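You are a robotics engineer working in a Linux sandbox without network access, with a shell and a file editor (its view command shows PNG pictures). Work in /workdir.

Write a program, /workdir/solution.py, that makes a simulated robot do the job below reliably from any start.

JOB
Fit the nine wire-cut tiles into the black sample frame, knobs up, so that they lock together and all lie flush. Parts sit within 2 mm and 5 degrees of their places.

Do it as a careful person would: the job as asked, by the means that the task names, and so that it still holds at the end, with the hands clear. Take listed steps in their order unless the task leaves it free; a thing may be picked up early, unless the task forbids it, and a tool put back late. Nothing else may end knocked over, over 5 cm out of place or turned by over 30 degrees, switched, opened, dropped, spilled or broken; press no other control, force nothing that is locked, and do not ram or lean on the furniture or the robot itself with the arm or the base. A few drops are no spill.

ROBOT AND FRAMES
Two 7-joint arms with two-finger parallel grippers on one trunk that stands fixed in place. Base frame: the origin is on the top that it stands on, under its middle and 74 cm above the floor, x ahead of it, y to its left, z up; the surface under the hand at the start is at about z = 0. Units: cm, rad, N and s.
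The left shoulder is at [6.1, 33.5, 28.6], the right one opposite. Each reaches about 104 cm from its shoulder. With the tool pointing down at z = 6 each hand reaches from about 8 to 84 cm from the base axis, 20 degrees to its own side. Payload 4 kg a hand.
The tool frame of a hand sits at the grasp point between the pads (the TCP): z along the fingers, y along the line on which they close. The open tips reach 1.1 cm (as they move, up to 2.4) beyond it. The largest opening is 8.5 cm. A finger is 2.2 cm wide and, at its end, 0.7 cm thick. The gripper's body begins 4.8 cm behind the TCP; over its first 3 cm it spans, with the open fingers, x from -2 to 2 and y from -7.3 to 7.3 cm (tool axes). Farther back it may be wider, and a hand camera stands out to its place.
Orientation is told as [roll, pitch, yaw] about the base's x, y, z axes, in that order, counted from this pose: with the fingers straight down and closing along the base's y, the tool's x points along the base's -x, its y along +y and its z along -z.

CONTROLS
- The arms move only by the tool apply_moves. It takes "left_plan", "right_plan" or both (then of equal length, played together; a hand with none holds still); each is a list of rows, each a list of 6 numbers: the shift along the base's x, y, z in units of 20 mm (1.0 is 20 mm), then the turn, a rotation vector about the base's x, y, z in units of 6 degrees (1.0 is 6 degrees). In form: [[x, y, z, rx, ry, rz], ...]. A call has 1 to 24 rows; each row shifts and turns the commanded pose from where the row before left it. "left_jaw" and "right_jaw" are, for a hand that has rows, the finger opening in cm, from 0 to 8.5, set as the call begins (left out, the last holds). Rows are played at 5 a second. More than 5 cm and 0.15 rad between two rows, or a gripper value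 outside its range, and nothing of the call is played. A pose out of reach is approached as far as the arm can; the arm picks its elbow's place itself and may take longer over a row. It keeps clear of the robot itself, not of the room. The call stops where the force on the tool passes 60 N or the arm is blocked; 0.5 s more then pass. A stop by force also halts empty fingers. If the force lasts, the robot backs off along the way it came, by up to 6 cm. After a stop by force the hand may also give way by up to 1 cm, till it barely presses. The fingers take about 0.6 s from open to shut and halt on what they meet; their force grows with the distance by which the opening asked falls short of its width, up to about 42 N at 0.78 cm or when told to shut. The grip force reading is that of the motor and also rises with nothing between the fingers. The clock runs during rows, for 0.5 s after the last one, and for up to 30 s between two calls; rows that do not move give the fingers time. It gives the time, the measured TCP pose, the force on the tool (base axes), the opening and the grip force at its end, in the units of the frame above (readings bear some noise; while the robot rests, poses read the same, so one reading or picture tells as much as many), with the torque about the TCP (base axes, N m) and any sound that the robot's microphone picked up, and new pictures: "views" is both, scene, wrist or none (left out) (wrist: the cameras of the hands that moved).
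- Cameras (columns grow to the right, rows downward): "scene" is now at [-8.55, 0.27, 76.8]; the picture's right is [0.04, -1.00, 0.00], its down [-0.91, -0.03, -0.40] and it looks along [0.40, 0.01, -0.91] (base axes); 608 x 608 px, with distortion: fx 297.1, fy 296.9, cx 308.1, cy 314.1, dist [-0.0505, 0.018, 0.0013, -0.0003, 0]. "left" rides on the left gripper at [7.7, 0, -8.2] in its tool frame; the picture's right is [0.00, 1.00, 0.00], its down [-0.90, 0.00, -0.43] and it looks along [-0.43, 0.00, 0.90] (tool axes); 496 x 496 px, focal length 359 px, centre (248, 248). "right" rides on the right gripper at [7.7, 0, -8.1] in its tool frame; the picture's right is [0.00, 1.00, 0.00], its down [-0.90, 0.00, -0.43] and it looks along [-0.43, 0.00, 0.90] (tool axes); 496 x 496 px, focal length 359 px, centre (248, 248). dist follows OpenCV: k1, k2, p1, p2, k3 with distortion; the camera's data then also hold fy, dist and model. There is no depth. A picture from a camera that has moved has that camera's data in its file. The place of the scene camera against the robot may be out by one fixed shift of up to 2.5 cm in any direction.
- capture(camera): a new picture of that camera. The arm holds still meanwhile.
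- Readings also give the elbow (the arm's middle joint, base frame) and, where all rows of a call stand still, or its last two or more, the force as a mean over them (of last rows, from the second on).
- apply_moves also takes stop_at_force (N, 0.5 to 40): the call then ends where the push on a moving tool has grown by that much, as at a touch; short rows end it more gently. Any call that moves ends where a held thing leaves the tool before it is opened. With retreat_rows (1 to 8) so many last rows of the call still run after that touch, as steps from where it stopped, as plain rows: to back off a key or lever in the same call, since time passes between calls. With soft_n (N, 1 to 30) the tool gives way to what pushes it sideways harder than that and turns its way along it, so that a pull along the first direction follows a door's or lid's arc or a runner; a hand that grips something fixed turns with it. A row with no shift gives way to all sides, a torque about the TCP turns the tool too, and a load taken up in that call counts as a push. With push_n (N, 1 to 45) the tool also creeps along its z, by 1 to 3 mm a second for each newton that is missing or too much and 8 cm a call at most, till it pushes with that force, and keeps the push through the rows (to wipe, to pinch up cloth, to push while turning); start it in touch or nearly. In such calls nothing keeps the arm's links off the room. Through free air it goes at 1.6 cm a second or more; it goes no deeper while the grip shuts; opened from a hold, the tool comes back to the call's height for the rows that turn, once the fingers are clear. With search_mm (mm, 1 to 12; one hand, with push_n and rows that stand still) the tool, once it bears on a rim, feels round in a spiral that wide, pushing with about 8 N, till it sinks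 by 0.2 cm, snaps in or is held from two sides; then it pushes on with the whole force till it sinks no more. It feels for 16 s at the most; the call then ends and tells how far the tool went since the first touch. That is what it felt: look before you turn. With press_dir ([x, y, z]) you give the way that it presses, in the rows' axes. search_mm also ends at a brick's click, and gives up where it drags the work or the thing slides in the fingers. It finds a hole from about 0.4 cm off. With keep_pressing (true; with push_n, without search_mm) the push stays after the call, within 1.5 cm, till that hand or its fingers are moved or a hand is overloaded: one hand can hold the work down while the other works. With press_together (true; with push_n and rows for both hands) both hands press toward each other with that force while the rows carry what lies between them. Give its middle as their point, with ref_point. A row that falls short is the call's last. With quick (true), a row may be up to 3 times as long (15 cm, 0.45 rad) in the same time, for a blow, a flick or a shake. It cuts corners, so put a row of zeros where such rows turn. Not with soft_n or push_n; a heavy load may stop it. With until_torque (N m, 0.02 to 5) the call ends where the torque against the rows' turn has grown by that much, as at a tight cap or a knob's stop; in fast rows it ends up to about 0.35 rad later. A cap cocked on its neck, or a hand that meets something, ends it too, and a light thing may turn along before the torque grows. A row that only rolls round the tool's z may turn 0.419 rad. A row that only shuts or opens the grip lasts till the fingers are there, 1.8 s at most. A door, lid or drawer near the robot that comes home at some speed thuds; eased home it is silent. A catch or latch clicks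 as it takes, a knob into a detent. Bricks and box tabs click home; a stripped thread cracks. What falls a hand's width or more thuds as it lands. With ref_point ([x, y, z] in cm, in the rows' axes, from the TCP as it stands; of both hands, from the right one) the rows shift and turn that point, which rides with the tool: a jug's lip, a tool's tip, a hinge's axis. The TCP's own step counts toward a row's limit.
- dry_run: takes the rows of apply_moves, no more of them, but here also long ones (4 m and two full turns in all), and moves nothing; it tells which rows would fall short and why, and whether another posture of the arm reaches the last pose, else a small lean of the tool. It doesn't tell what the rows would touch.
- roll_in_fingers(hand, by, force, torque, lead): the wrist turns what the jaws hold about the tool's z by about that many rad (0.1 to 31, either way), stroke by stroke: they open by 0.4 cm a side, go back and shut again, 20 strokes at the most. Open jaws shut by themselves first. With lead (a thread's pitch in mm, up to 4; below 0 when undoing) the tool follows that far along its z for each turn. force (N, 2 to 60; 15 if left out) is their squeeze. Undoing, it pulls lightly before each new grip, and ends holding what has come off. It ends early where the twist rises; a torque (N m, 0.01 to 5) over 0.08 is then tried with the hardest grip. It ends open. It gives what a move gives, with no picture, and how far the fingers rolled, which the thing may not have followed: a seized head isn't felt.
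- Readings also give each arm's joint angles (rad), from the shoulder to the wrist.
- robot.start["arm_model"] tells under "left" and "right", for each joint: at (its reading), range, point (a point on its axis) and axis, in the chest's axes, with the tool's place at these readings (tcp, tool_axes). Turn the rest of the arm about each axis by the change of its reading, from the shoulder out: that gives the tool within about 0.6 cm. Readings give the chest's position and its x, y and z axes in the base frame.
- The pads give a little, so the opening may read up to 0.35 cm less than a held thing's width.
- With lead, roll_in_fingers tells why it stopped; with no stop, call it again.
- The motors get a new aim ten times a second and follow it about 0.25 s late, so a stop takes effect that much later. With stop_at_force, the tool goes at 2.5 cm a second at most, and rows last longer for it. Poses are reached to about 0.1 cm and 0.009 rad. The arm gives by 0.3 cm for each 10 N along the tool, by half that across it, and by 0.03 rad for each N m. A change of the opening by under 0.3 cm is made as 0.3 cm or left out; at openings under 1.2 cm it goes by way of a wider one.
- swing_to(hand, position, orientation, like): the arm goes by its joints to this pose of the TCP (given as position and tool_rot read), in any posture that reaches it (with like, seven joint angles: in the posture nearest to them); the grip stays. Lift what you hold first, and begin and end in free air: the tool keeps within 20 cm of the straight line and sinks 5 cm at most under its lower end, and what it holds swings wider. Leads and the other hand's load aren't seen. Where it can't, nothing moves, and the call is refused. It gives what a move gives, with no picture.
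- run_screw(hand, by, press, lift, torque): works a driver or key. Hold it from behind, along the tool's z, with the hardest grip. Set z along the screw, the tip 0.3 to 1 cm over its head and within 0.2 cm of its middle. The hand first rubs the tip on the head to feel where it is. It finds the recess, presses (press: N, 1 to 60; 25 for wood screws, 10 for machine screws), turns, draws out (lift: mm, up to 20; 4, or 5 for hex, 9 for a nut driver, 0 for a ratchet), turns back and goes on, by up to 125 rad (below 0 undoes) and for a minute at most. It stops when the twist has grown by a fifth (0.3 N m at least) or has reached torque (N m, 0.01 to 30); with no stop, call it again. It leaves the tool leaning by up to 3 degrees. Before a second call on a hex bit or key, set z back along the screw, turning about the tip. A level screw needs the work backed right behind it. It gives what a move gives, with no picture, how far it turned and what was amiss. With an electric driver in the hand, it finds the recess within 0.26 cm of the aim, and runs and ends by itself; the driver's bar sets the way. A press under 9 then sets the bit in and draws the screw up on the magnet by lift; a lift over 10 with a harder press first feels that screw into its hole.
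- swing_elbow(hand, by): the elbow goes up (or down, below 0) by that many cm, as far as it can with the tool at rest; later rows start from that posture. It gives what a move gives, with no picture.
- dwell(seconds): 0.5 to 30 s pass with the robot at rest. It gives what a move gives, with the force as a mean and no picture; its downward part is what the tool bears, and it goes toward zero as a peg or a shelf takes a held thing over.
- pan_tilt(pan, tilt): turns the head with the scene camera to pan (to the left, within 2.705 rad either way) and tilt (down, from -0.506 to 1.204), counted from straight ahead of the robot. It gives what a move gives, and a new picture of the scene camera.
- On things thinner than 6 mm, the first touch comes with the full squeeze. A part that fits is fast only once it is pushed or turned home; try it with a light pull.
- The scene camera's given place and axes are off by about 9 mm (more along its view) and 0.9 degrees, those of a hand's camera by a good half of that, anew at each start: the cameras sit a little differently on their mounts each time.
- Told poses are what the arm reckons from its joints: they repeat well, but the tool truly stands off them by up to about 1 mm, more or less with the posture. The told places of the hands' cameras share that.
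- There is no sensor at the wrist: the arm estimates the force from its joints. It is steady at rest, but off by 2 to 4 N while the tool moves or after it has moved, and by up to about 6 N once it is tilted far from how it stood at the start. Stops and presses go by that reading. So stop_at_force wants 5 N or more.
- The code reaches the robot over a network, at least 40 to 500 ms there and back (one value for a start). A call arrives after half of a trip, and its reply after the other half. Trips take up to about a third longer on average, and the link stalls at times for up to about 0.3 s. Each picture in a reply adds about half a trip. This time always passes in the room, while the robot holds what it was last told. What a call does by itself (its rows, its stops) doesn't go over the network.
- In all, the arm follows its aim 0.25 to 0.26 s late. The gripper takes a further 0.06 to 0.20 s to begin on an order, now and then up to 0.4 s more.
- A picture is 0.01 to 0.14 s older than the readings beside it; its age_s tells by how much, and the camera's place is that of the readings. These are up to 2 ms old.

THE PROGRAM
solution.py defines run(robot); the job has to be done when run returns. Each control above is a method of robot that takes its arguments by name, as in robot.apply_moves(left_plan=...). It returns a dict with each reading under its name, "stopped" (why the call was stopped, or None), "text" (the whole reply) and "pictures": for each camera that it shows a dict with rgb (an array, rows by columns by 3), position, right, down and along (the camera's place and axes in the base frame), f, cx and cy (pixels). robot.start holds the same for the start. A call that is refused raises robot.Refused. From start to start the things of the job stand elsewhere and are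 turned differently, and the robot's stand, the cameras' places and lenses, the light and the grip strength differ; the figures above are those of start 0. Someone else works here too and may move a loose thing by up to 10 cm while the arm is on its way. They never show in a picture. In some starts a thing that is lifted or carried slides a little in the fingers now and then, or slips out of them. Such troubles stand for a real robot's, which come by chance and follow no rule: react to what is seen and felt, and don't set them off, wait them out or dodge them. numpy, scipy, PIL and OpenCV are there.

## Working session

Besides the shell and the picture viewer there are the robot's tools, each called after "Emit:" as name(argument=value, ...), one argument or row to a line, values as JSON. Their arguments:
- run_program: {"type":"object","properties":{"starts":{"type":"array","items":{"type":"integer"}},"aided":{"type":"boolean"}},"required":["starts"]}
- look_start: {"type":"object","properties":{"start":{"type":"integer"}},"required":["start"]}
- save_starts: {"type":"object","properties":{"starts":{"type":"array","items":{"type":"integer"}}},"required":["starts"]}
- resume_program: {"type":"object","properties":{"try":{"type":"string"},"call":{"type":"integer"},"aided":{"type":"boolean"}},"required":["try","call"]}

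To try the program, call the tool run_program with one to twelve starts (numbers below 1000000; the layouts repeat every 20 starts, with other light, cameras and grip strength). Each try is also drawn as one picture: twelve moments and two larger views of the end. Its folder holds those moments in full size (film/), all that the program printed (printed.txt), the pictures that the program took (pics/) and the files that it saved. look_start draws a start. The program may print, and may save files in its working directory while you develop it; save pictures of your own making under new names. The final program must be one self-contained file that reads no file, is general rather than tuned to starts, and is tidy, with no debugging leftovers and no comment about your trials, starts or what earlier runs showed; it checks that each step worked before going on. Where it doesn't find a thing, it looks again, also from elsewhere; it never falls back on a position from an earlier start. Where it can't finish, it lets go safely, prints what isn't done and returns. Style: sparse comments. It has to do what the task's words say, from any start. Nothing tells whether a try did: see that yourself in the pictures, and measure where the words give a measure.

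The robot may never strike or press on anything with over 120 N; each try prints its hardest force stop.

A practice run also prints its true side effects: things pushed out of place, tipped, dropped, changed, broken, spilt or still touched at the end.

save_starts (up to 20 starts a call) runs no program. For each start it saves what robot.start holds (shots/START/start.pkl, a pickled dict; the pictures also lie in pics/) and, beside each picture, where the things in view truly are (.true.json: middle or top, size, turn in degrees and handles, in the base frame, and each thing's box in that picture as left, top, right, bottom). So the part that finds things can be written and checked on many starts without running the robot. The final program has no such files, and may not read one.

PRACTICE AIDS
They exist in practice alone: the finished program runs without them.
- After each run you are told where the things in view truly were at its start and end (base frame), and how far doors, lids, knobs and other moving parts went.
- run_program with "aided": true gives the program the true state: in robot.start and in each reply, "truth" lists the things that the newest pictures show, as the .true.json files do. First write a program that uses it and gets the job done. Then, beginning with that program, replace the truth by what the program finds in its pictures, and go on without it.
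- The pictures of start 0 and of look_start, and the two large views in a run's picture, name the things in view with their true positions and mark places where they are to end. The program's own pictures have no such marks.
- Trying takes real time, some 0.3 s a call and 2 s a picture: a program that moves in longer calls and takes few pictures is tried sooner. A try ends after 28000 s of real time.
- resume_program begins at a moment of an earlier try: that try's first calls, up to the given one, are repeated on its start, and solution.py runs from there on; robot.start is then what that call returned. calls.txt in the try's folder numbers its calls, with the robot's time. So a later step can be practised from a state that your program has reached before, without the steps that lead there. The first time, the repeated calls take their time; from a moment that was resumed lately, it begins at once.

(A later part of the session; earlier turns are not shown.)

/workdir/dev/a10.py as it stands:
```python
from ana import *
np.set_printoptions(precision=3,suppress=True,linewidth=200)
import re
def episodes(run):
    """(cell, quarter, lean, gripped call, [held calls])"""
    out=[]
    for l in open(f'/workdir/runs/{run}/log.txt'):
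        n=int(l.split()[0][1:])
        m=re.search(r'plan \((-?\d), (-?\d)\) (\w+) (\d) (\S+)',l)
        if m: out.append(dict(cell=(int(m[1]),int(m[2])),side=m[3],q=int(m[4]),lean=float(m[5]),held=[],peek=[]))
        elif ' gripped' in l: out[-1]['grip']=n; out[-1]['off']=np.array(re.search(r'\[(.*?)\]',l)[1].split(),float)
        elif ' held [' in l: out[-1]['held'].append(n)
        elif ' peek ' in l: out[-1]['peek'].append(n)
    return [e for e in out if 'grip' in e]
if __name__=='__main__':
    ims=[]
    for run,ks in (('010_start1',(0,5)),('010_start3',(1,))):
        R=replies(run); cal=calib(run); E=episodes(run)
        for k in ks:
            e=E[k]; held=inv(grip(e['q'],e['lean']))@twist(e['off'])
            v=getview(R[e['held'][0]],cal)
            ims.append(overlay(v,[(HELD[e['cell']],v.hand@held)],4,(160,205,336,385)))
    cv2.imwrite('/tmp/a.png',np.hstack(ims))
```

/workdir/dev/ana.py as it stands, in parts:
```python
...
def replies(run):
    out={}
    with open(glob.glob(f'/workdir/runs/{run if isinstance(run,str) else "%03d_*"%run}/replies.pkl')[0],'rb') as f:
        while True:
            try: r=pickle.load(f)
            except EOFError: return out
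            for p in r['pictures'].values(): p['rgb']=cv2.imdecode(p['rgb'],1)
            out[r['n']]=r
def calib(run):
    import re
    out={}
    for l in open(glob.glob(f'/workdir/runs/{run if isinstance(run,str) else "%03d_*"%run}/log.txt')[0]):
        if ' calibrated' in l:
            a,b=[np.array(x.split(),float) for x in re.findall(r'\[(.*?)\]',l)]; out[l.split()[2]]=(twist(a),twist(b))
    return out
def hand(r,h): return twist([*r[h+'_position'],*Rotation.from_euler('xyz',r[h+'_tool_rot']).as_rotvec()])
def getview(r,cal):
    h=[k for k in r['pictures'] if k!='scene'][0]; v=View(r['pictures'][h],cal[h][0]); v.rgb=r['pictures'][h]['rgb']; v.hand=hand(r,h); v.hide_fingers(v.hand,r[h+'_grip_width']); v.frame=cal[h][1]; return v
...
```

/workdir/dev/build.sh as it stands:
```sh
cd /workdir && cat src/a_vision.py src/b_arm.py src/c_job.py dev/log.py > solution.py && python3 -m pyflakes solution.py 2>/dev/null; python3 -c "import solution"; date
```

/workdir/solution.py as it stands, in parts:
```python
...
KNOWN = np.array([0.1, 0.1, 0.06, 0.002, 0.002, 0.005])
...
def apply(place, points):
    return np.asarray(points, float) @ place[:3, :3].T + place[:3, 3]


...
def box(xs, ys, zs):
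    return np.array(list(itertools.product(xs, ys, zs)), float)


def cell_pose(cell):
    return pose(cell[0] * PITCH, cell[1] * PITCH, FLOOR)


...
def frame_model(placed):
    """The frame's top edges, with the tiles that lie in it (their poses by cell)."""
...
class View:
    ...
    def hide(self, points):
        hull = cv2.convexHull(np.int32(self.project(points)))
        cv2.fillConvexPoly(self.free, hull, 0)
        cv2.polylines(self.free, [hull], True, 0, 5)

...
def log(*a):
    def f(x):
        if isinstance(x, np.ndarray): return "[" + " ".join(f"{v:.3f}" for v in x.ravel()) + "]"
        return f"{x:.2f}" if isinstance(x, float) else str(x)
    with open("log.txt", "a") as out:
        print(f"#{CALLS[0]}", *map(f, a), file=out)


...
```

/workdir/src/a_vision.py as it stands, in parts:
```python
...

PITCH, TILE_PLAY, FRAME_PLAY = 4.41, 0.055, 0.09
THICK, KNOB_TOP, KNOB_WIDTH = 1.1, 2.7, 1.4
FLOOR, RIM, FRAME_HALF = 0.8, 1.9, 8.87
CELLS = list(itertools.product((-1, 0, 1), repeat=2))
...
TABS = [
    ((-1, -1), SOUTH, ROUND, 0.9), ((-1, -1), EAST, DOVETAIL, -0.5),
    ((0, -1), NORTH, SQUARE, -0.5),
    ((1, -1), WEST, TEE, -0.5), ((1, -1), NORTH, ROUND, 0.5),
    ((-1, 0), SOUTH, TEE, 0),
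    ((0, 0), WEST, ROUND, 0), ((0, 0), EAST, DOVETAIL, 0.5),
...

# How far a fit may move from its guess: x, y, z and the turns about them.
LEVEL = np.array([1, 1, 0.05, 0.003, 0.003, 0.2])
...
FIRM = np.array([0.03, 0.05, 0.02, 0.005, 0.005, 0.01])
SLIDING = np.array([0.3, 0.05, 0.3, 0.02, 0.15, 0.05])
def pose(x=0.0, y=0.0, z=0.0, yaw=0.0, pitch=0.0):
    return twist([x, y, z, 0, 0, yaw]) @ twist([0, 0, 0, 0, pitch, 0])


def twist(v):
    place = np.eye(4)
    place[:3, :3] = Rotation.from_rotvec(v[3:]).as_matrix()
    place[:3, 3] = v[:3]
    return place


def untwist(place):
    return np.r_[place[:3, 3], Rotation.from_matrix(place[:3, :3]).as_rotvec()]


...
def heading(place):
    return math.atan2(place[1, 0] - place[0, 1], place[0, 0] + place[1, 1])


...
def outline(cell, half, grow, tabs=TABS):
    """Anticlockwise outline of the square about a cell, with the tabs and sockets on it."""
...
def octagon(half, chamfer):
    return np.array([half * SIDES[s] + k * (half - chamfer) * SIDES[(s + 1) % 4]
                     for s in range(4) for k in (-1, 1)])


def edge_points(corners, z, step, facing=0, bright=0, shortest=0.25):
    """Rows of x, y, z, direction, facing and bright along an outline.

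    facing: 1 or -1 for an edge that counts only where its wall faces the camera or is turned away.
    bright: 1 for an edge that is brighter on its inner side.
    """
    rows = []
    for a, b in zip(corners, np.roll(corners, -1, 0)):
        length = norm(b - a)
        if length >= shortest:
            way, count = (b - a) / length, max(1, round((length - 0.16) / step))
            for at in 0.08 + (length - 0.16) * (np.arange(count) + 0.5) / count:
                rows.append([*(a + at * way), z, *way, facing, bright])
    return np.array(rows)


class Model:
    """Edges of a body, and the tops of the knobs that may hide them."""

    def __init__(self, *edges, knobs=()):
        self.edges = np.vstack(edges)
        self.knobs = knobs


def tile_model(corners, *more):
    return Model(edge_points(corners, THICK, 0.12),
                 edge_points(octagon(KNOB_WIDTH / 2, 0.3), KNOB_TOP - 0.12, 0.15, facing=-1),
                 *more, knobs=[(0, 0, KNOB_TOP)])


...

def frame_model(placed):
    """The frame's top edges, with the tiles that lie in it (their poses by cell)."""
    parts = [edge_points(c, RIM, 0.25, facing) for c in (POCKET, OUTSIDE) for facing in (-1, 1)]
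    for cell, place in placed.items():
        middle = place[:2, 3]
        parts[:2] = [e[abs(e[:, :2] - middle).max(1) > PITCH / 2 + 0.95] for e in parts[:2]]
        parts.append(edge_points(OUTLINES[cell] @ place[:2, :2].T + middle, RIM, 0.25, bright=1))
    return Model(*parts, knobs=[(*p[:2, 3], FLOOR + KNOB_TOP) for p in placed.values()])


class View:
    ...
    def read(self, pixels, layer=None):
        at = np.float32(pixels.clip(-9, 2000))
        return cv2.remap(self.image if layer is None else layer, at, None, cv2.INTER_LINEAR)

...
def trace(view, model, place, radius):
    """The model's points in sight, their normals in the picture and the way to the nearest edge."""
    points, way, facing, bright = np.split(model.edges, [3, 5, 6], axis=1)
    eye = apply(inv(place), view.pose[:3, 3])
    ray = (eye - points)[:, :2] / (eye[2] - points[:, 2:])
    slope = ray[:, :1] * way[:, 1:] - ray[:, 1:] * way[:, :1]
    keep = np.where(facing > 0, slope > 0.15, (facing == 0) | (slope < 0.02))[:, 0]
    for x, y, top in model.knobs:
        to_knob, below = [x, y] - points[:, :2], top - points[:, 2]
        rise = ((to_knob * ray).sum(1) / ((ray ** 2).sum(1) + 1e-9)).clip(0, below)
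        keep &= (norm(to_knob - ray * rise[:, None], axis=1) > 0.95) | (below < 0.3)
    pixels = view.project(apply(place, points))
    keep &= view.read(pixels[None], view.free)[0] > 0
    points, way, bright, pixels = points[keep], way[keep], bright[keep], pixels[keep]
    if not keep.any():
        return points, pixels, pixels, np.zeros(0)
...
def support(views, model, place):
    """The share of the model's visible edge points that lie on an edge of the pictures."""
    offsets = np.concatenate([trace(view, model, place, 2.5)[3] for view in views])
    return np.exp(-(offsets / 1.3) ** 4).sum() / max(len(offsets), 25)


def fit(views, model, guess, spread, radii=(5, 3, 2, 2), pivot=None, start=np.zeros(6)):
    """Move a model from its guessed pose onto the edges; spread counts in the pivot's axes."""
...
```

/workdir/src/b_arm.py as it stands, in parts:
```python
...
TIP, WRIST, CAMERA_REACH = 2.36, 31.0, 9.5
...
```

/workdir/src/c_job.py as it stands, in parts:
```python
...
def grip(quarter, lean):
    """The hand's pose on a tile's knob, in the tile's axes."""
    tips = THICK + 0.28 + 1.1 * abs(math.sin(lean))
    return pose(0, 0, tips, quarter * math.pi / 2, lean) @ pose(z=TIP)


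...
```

View /tmp/b.png

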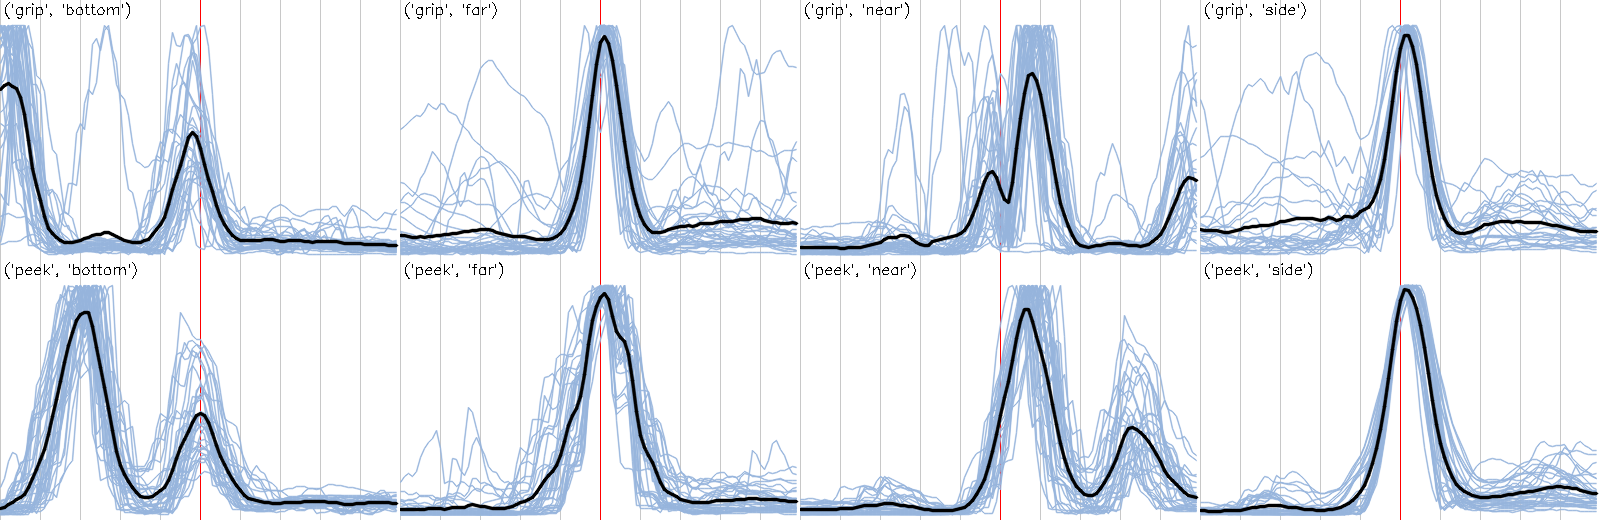

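```bash
cd /workdir && python3 - <<'EOF'
a=open('src/a_vision.py').read()
a=a.replace("PITCH, TILE_PLAY, FRAME_PLAY = 4.41, 0.055, 0.09","PITCH, TILE_PLAY, FRAME_PLAY, BEVEL = 4.41, 0.04, 0.09, 0.04")
a=a.replace('''# How far a fit''','''# An edge counts only where the camera sees its wall at a slope within these bounds.
ANY, AWAY, TOWARD, WELL_TOWARD = (-99, 99), (-99, 0.02), (0.02, 99), (0.15, 99)

# How far a fit''')
i=a.index("def edge_points"); j=a.index("class Model")
a=a[:i]+'''def edge_points(corners, z, step, facing=ANY, bright=0, shortest=0.25):
    """Rows of x, y, z, direction, facing and bright (1: brighter inside) along an outline."""
    rows = []
    for a, b in zip(corners, np.roll(corners, -1, 0)):
        length = norm(b - a)
        if length >= shortest:
            way, count = (b - a) / length, max(1, round((length - 0.16) / step))
            for at in 0.08 + (length - 0.16) * (np.arange(count) + 0.5) / count:
                rows.append([*(a + at * way), z, *way, *facing, bright])
    return np.array(rows)


'''+a[j:]
i=a.index("def tile_model"); j=a.index("def frame_model")
a=a[:i]+'''def tile_model(cell, tabs=TABS, foot=False):
    """A loose tile; toward the camera, the lower edge of its bevel is the one that shows."""
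    top, wall = [outline(cell, PITCH / 2, grow - TILE_PLAY, tabs) for grow in (0, BEVEL)]
    edges = [edge_points(top, THICK, 0.12, AWAY), edge_points(wall, THICK - BEVEL, 0.12, TOWARD),
             edge_points(octagon(KNOB_WIDTH / 2, 0.3), KNOB_TOP - 0.12, 0.15, AWAY)]
    if foot:
        edges.append(edge_points(top, 0.06, 0.15, WELL_TOWARD, shortest=0.6))
    return Model(*edges, knobs=[(0, 0, KNOB_TOP)])


OUTLINES = {cell: outline(cell, PITCH / 2, -TILE_PLAY - 0.015) for cell in CELLS}
BLANK = tile_model((0, 0), tabs=())
TILES = {cell: tile_model(cell) for cell in CELLS}
HELD = {cell: tile_model(cell, foot=True) for cell in CELLS}
POCKET = outline((0, 0), 1.5 * PITCH, FRAME_PLAY)[::-1]
OUTSIDE = octagon(FRAME_HALF, 0.8)
FRAME_SHAPE = Model(edge_points(POCKET, RIM, 0.3, AWAY, shortest=1),
                    edge_points(POCKET, FLOOR, 0.3, WELL_TOWARD, shortest=1),
                    edge_points(OUTSIDE, RIM, 0.3, AWAY))
SOCKETS = Model(*[e[abs(e[:, :2]).max(1) > 1.5 * PITCH + 0.2]
                  for e in [edge_points(POCKET, RIM, 0.1)]])


'''+a[j:]
a=a.replace("for c in (POCKET, OUTSIDE) for facing in (-1, 1)]","for c in (POCKET, OUTSIDE)\n             for facing in (AWAY, WELL_TOWARD)]")
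a=a.replace("np.split(model.edges, [3, 5, 6], axis=1)","np.split(model.edges, [3, 5, 7], axis=1)")
a=a.replace('''    slope = ray[:, :1] * way[:, 1:] - ray[:, 1:] * way[:, :1]
    keep = np.where(facing > 0, slope > 0.15, (facing == 0) | (slope < 0.02))[:, 0]
''','''    slope = ray[:, 0] * way[:, 1] - ray[:, 1] * way[:, 0]
    keep = (facing[:, 0] < slope) & (slope <= facing[:, 1])
''')
open('src/a_vision.py','w').write(a)
EOF
sh dev/build.sh; cd dev; cat > a12.py <<'EOF'
from a10 import *
def f(v): return ' '.join(f'{x:6.2f}' for x in v)
for run in sys.argv[1:]:
    R=replies(run); cal=calib(run); print(run)
    for e in episodes(run):
        if not e['held']: continue
        c=e['cell']; held=inv(grip(e['q'],e['lean']))@twist(e['off'])
        v=getview(R[e['grip']],cal); g=v.hand@held; g=pose(*g[:2,3],0,heading(g))
        p=fit([v],HELD[c],g,LEVEL*[.2,.2,.5,1,1,.1],(7,5,3,2,2)); s0=support([v],HELD[c],p); h=inv(v.hand)@p
        d0=(h-held)[0,3]
        v=getview(R[e['held'][0]],cal); g=v.hand@h; pv=v.hand@pose(z=.6-TIP)
        rel=lambda p:untwist(inv(pv)@p@inv(g)@pv)
        a=fit([v],HELD[c],g,FIRM,(3,2,2),pv)
        l=fit([v],HELD[c],g,SLIDING,(3,2,2),pv)
        best=max((fit([v],HELD[c],g,SLIDING,(8,6,4,3,2,2),pv,(x,0,z,0,t,0)) for x,z,t in itertools.product((0,-.3,.3),(0,-.3,-.6),(0,-.2,.2))),key=lambda p:support([v],HELD[c],p))
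        print(f"{e['held'][0]:4d} {s0:.2f} {d0:5.2f} | {support([v],HELD[c],a):.2f}",f(rel(a)[[0,1,2]]),f"| {support([v],HELD[c],l):.2f}",f(rel(l)[[0,2,4]]),f"| {support([v],HELD[c],best):.2f}",f(rel(best)[[0,1,2,3,4,5]]))
EOF
python3 a12.py 010_start1 010_start2 010_start3 010_start6
```

```text
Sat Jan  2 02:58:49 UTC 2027
010_start1
  50 0.97  0.14 | 0.95   0.02  -0.00   0.01 | 0.94   0.02   0.02   0.01 | 0.94   0.02   0.00   0.02  -0.01   0.01  -0.00
  63 0.91  0.10 | 0.89  -0.00   0.02  -0.00 | 0.92  -0.00  -0.00   0.00 | 0.92  -0.00   0.01  -0.00   0.02   0.00  -0.00
  77 0.97  0.12 | 0.91  -0.00   0.03  -0.00 | 0.91   0.01  -0.01  -0.00 | 0.91   0.01   0.03  -0.01  -0.00  -0.00  -0.01
  93 0.96  0.13 | 0.91  -0.02  -0.03  -0.01 | 0.92  -0.02  -0.01  -0.00 | 0.93  -0.02  -0.03  -0.00   0.01  -0.00   0.01
 107 0.95  0.04 | 0.95  -0.03  -0.03  -0.00 | 0.95  -0.03  -0.01   0.00 | 0.96  -0.03  -0.02  -0.01  -0.01   0.00  -0.01
 127 0.97  0.12 | 0.85   0.01  -0.00  -0.01 | 0.88   0.04  -0.05   0.02 | 0.91   0.15  -0.01  -0.12   0.00   0.10   0.00
 164 0.96  0.14 | 0.90  -0.02   0.03   0.00 | 0.91  -0.03   0.03   0.00 | 0.91  -0.03   0.03   0.02  -0.00   0.00  -0.00
 179 0.94  0.11 | 0.91  -0.01   0.00  -0.00 | 0.92  -0.02   0.01   0.00 | 0.92  -0.02   0.01   0.01  -0.01   0.00  -0.00
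 199 0.96  0.11 | 0.94  -0.00   0.01   0.01 | 0.95  -0.01   0.03   0.02 | 0.95  -0.01   0.00   0.03   0.01   0.02   0.01
010_start2
  50 0.89  0.07 | 0.93  -0.02   0.00   0.01 | 0.94  -0.03   0.03   0.01 | 0.94  -0.03   0.00   0.03   0.00   0.01   0.00
  66 0.96  0.10 | 0.85  -0.01   0.01  -0.01 | 0.86   0.00  -0.02   0.01 | 0.90   0.01   0.02  -0.04   0.02   0.01   0.01
  82 0.96  0.09 | 0.93   0.01   0.02  -0.00 | 0.94   0.02  -0.02   0.01 | 0.94   0.02   0.02  -0.02   0.01   0.01   0.01
 102 0.91  0.07 | 0.84  -0.01  -0.02  -0.01 | 0.84  -0.00  -0.03   0.00 | 0.84  -0.01  -0.01  -0.03  -0.00   0.00  -0.00
 155 0.93  0.09 | 0.29  -0.02  -0.02  -0.01 | 0.40   0.08  -0.23   0.02 | 0.95   0.04   0.02  -0.68   0.02   0.02   0.01
 175 0.99  0.11 | 0.98  -0.02  -0.02  -0.00 | 0.98  -0.01  -0.02   0.02 | 0.98  -0.01  -0.02  -0.02  -0.01   0.02   0.00
 191 0.96  0.08 | 0.58  -0.02   0.04  -0.02 | 0.85   0.08  -0.26   0.08 | 0.91   0.04   0.00  -0.28   0.00   0.02   0.00
 226 0.94  0.09 | 0.73  -0.06   0.03  -0.02 | 0.89   0.06  -0.27   0.03 | 0.93   0.06  -0.03  -0.30   0.01   0.02   0.01
 244 0.90  0.11 | 0.95  -0.00   0.03   0.00 | 0.98   0.01  -0.01   0.01 | 0.92   0.11   0.01  -0.09   0.01   0.08   0.00
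010_start3
  51 0.96  0.13 | 0.93   0.02   0.02   0.01 | 0.91   0.03   0.01   0.02 | 0.91   0.03   0.01   0.01  -0.00   0.02  -0.01
  65 0.97  0.15 | 0.92  -0.04   0.03   0.00 | 0.93  -0.05   0.03  -0.00 | 0.93  -0.05   0.03   0.03  -0.00  -0.00   0.00
  95 0.93  0.14 | 0.47  -0.03  -0.03  -0.02 | 0.63   0.07  -0.23  -0.08 | 0.96  -0.01  -0.02  -0.26   0.00   0.01   0.01
 107 0.95  0.12 | 0.51  -0.03   0.01  -0.02 | 0.75   0.03  -0.18   0.05 | 0.94  -0.03   0.01  -0.22  -0.00   0.00   0.00
 119 0.94  0.14 | 0.92   0.05  -0.05   0.01 | 0.93   0.06   0.00   0.01 | 0.93   0.06  -0.05   0.00  -0.00   0.01  -0.01
 131 0.99  0.13 | 0.92  -0.04   0.01  -0.01 | 0.79   0.07  -0.05   0.09 | 0.92  -0.04   0.01   0.00   0.00  -0.00   0.00
 144 0.87  0.14 | 0.85   0.01  -0.01   0.02 | 0.86  -0.00   0.06   0.01 | 0.86  -0.00  -0.01   0.06   0.01   0.01   0.00
 161 0.91  0.16 | 0.86   0.00   0.03   0.00 | 0.93   0.05  -0.04   0.04 | 0.94   0.05   0.01  -0.04   0.02   0.04   0.00
 181 0.89  0.15 | 0.87   0.02  -0.02   0.02 | 0.90  -0.03   0.12  -0.01 | 0.91  -0.03  -0.02   0.12  -0.01  -0.01  -0.00
010_start6
  52 0.90  0.08 | 0.94  -0.03  -0.00  -0.00 | 0.94  -0.03   0.00   0.00 | 0.94  -0.03   0.00   0.00  -0.00   0.00   0.01
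  72 0.92  0.11 | 0.95  -0.02  -0.01   0.01 | 0.95  -0.04   0.04   0.01 | 0.95  -0.04  -0.01   0.04  -0.00   0.01   0.00
  84 0.97  0.13 | 0.96   0.02  -0.02   0.00 | 0.97   0.02   0.00   0.00 | 0.97   0.02  -0.02   0.00   0.01   0.00   0.00
  99 0.96  0.11 | 0.96  -0.05  -0.05  -0.00 | 0.87   0.03  -0.04   0.07 | 0.96  -0.06  -0.05   0.02   0.00   0.00   0.01
 112 0.92  0.10 | 0.46  -0.09   0.02  -0.02 | 0.68   0.06  -0.31  -0.00 | 0.96  -0.03  -0.03  -0.33  -0.00   0.03  -0.01
 124 0.96  0.11 | 0.96  -0.01   0.03   0.00 | 0.96  -0.01   0.00  -0.01 | 0.96  -0.01   0.03   0.00  -0.00  -0.01  -0.00
 154 0.90  0.06 | 0.95  -0.03   0.01   0.00 | 0.94  -0.04   0.03   0.02 | 0.94  -0.04   0.02   0.03  -0.01   0.02  -0.00
 173 0.94  0.06 | 0.96  -0.00  -0.03  -0.02 | 0.97   0.05  -0.11   0.02 | 0.97   0.05  -0.02  -0.11   0.01   0.02   0.01
 195 0.88  0.16 | 0.85  -0.04   0.05  -0.02 | 0.86  -0.04  -0.02  -0.00 | 0.87  -0.04   0.04  -0.02   0.01  -0.00   0.01
```

```bash
cd /workdir/dev && cat > a13.py <<'EOF'
from a10 import *
import solution as S
def eps(run):
    out=[];placed={}
    for l in open(f'/workdir/runs/{run}/log.txt'):
        n=int(l.split()[0][1:])
        m=re.search(r'plan \((-?\d), (-?\d)\) (\w+) (\d) (\S+)',l)
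        vec=lambda:np.array(re.search(r'\[(.*?)\]',l)[1].split(),float)
        if m: e=dict(cell=(int(m[1]),int(m[2])),side=m[3],q=int(m[4]),lean=float(m[5]),held=[],press=[],placed=dict(placed))
        elif ' gripped' in l: e['grip']=n; e['off']=vec()
        elif ' held [' in l: e['held'].append(n)
        elif ' pressed [' in l: e['press'].append(n)
        elif ' check (' in l and 'check' not in e and 'grip' in e:
            e['check']=n; placed[e['cell']]=cell_pose(e['cell'])@twist(vec()); e['co']=vec()
            if len(e['press'])==1: out.append(e)
    return out
SAG=np.array([0.04,0.05,0.5,0.005,0.01,0.01])
res={}
for run in sys.argv[1:]:
    R=replies(run); cal=calib(run)
    for e in eps(run):
        c=e['cell']; held=inv(grip(e['q'],e['lean']))@twist(e['off'])
        v0=getview(R[e['grip']],cal); g=v0.hand@held; g=pose(*g[:2,3],0,heading(g))
        v=getview(R[e['held'][-1]],cal); pv=v.hand@pose(z=.6-TIP); F=v.frame; fm=frame_model(e['placed'])
        vc=getview(R[e['check']],cal); Fc=fit([vc],fm,F,KNOWN*[1,1,.2,1,1,1],(4,3,2,2))
        m=Model(edge_points(OUTLINES[c],THICK,0.12,bright=1),knobs=[(0,0,KNOB_TOP)])
        pc=fit([vc],m,Fc@cell_pose(c),np.array([0.1,0.1,0.002,0.002,0.002,0.03]),(3,2,2)); co=inv(Fc@cell_pose(c))@pc
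        H=hand(R[e['press'][0]],e['side'])
        for zs in (0.025,0.005):
            p=fit([v0],HELD[c],g,np.array([.2,.2,zs,.003,.003,.02]),(7,5,3,2,2)); h=inv(v0.hand)@p
            a=fit([v],HELD[c],v.hand@h,FIRM,(3,2,2),pv)
            if support([v],HELD[c],a)<.8:
                a=max((fit([v],HELD[c],v.hand@h,SAG,(6,4,3,2,2),pv,(0,0,z,0,0,0)) for z in (-.2,-.4,-.6)),key=lambda p:support([v],HELD[c],p))
            h=inv(v.hand)@a
            w=getview(R[e['held'][-1]],cal); w.hide(apply(a,box((-3,3),(-3,3),(0,THICK))))
            for name,sp in (('none',None),('z.06',KNOWN),('z.012',KNOWN*[1,1,.2,1,1,1]),('tight',KNOWN*[.3,.3,.1,.3,.3,.3])):
                Fv=F if sp is None else fit([w],fm,F,sp,(4,3,2,2))
                d=untwist(inv(Fv@cell_pose(c)@co@inv(h))@H)
                res.setdefault((zs,name),[]).append(d)
for k,d in res.items():
    d=np.array(d)[:,[0,1,2,5]]; print(k,len(d),'mean',d.mean(0),'sd',d.std(0),'max',abs(d).max(0))
EOF
python3 a13.py 010_start1 010_start2 010_start3 010_start6
```

```text
(0.025, 'none') 32 mean [ 0.093 -0.003 -0.017  0.002] sd [0.088 0.047 0.024 0.005] max [0.289 0.109 0.086 0.011]
(0.025, 'z.06') 32 mean [ 0.072  0.002 -0.022  0.001] sd [0.073 0.022 0.03  0.005] max [0.332 0.051 0.091 0.012]
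(0.025, 'z.012') 32 mean [ 0.071  0.    -0.02   0.001] sd [0.072 0.022 0.022 0.006] max [0.321 0.051 0.075 0.012]
(0.025, 'tight') 32 mean [ 0.074  0.001 -0.019  0.002] sd [0.072 0.024 0.022 0.005] max [0.319 0.055 0.084 0.011]
(0.005, 'none') 32 mean [ 0.091 -0.003 -0.014  0.002] sd [0.088 0.047 0.022 0.005] max [0.284 0.109 0.084 0.011]
(0.005, 'z.06') 32 mean [ 0.07   0.001 -0.019  0.001] sd [0.073 0.022 0.033 0.005] max [0.327 0.051 0.1   0.012]
(0.005, 'z.012') 32 mean [ 0.07   0.    -0.017  0.001] sd [0.072 0.022 0.023 0.006] max [0.316 0.05  0.073 0.012]
(0.005, 'tight') 32 mean [ 0.073  0.001 -0.016  0.002] sd [0.071 0.024 0.021 0.005] max [0.315 0.055 0.082 0.011]
```

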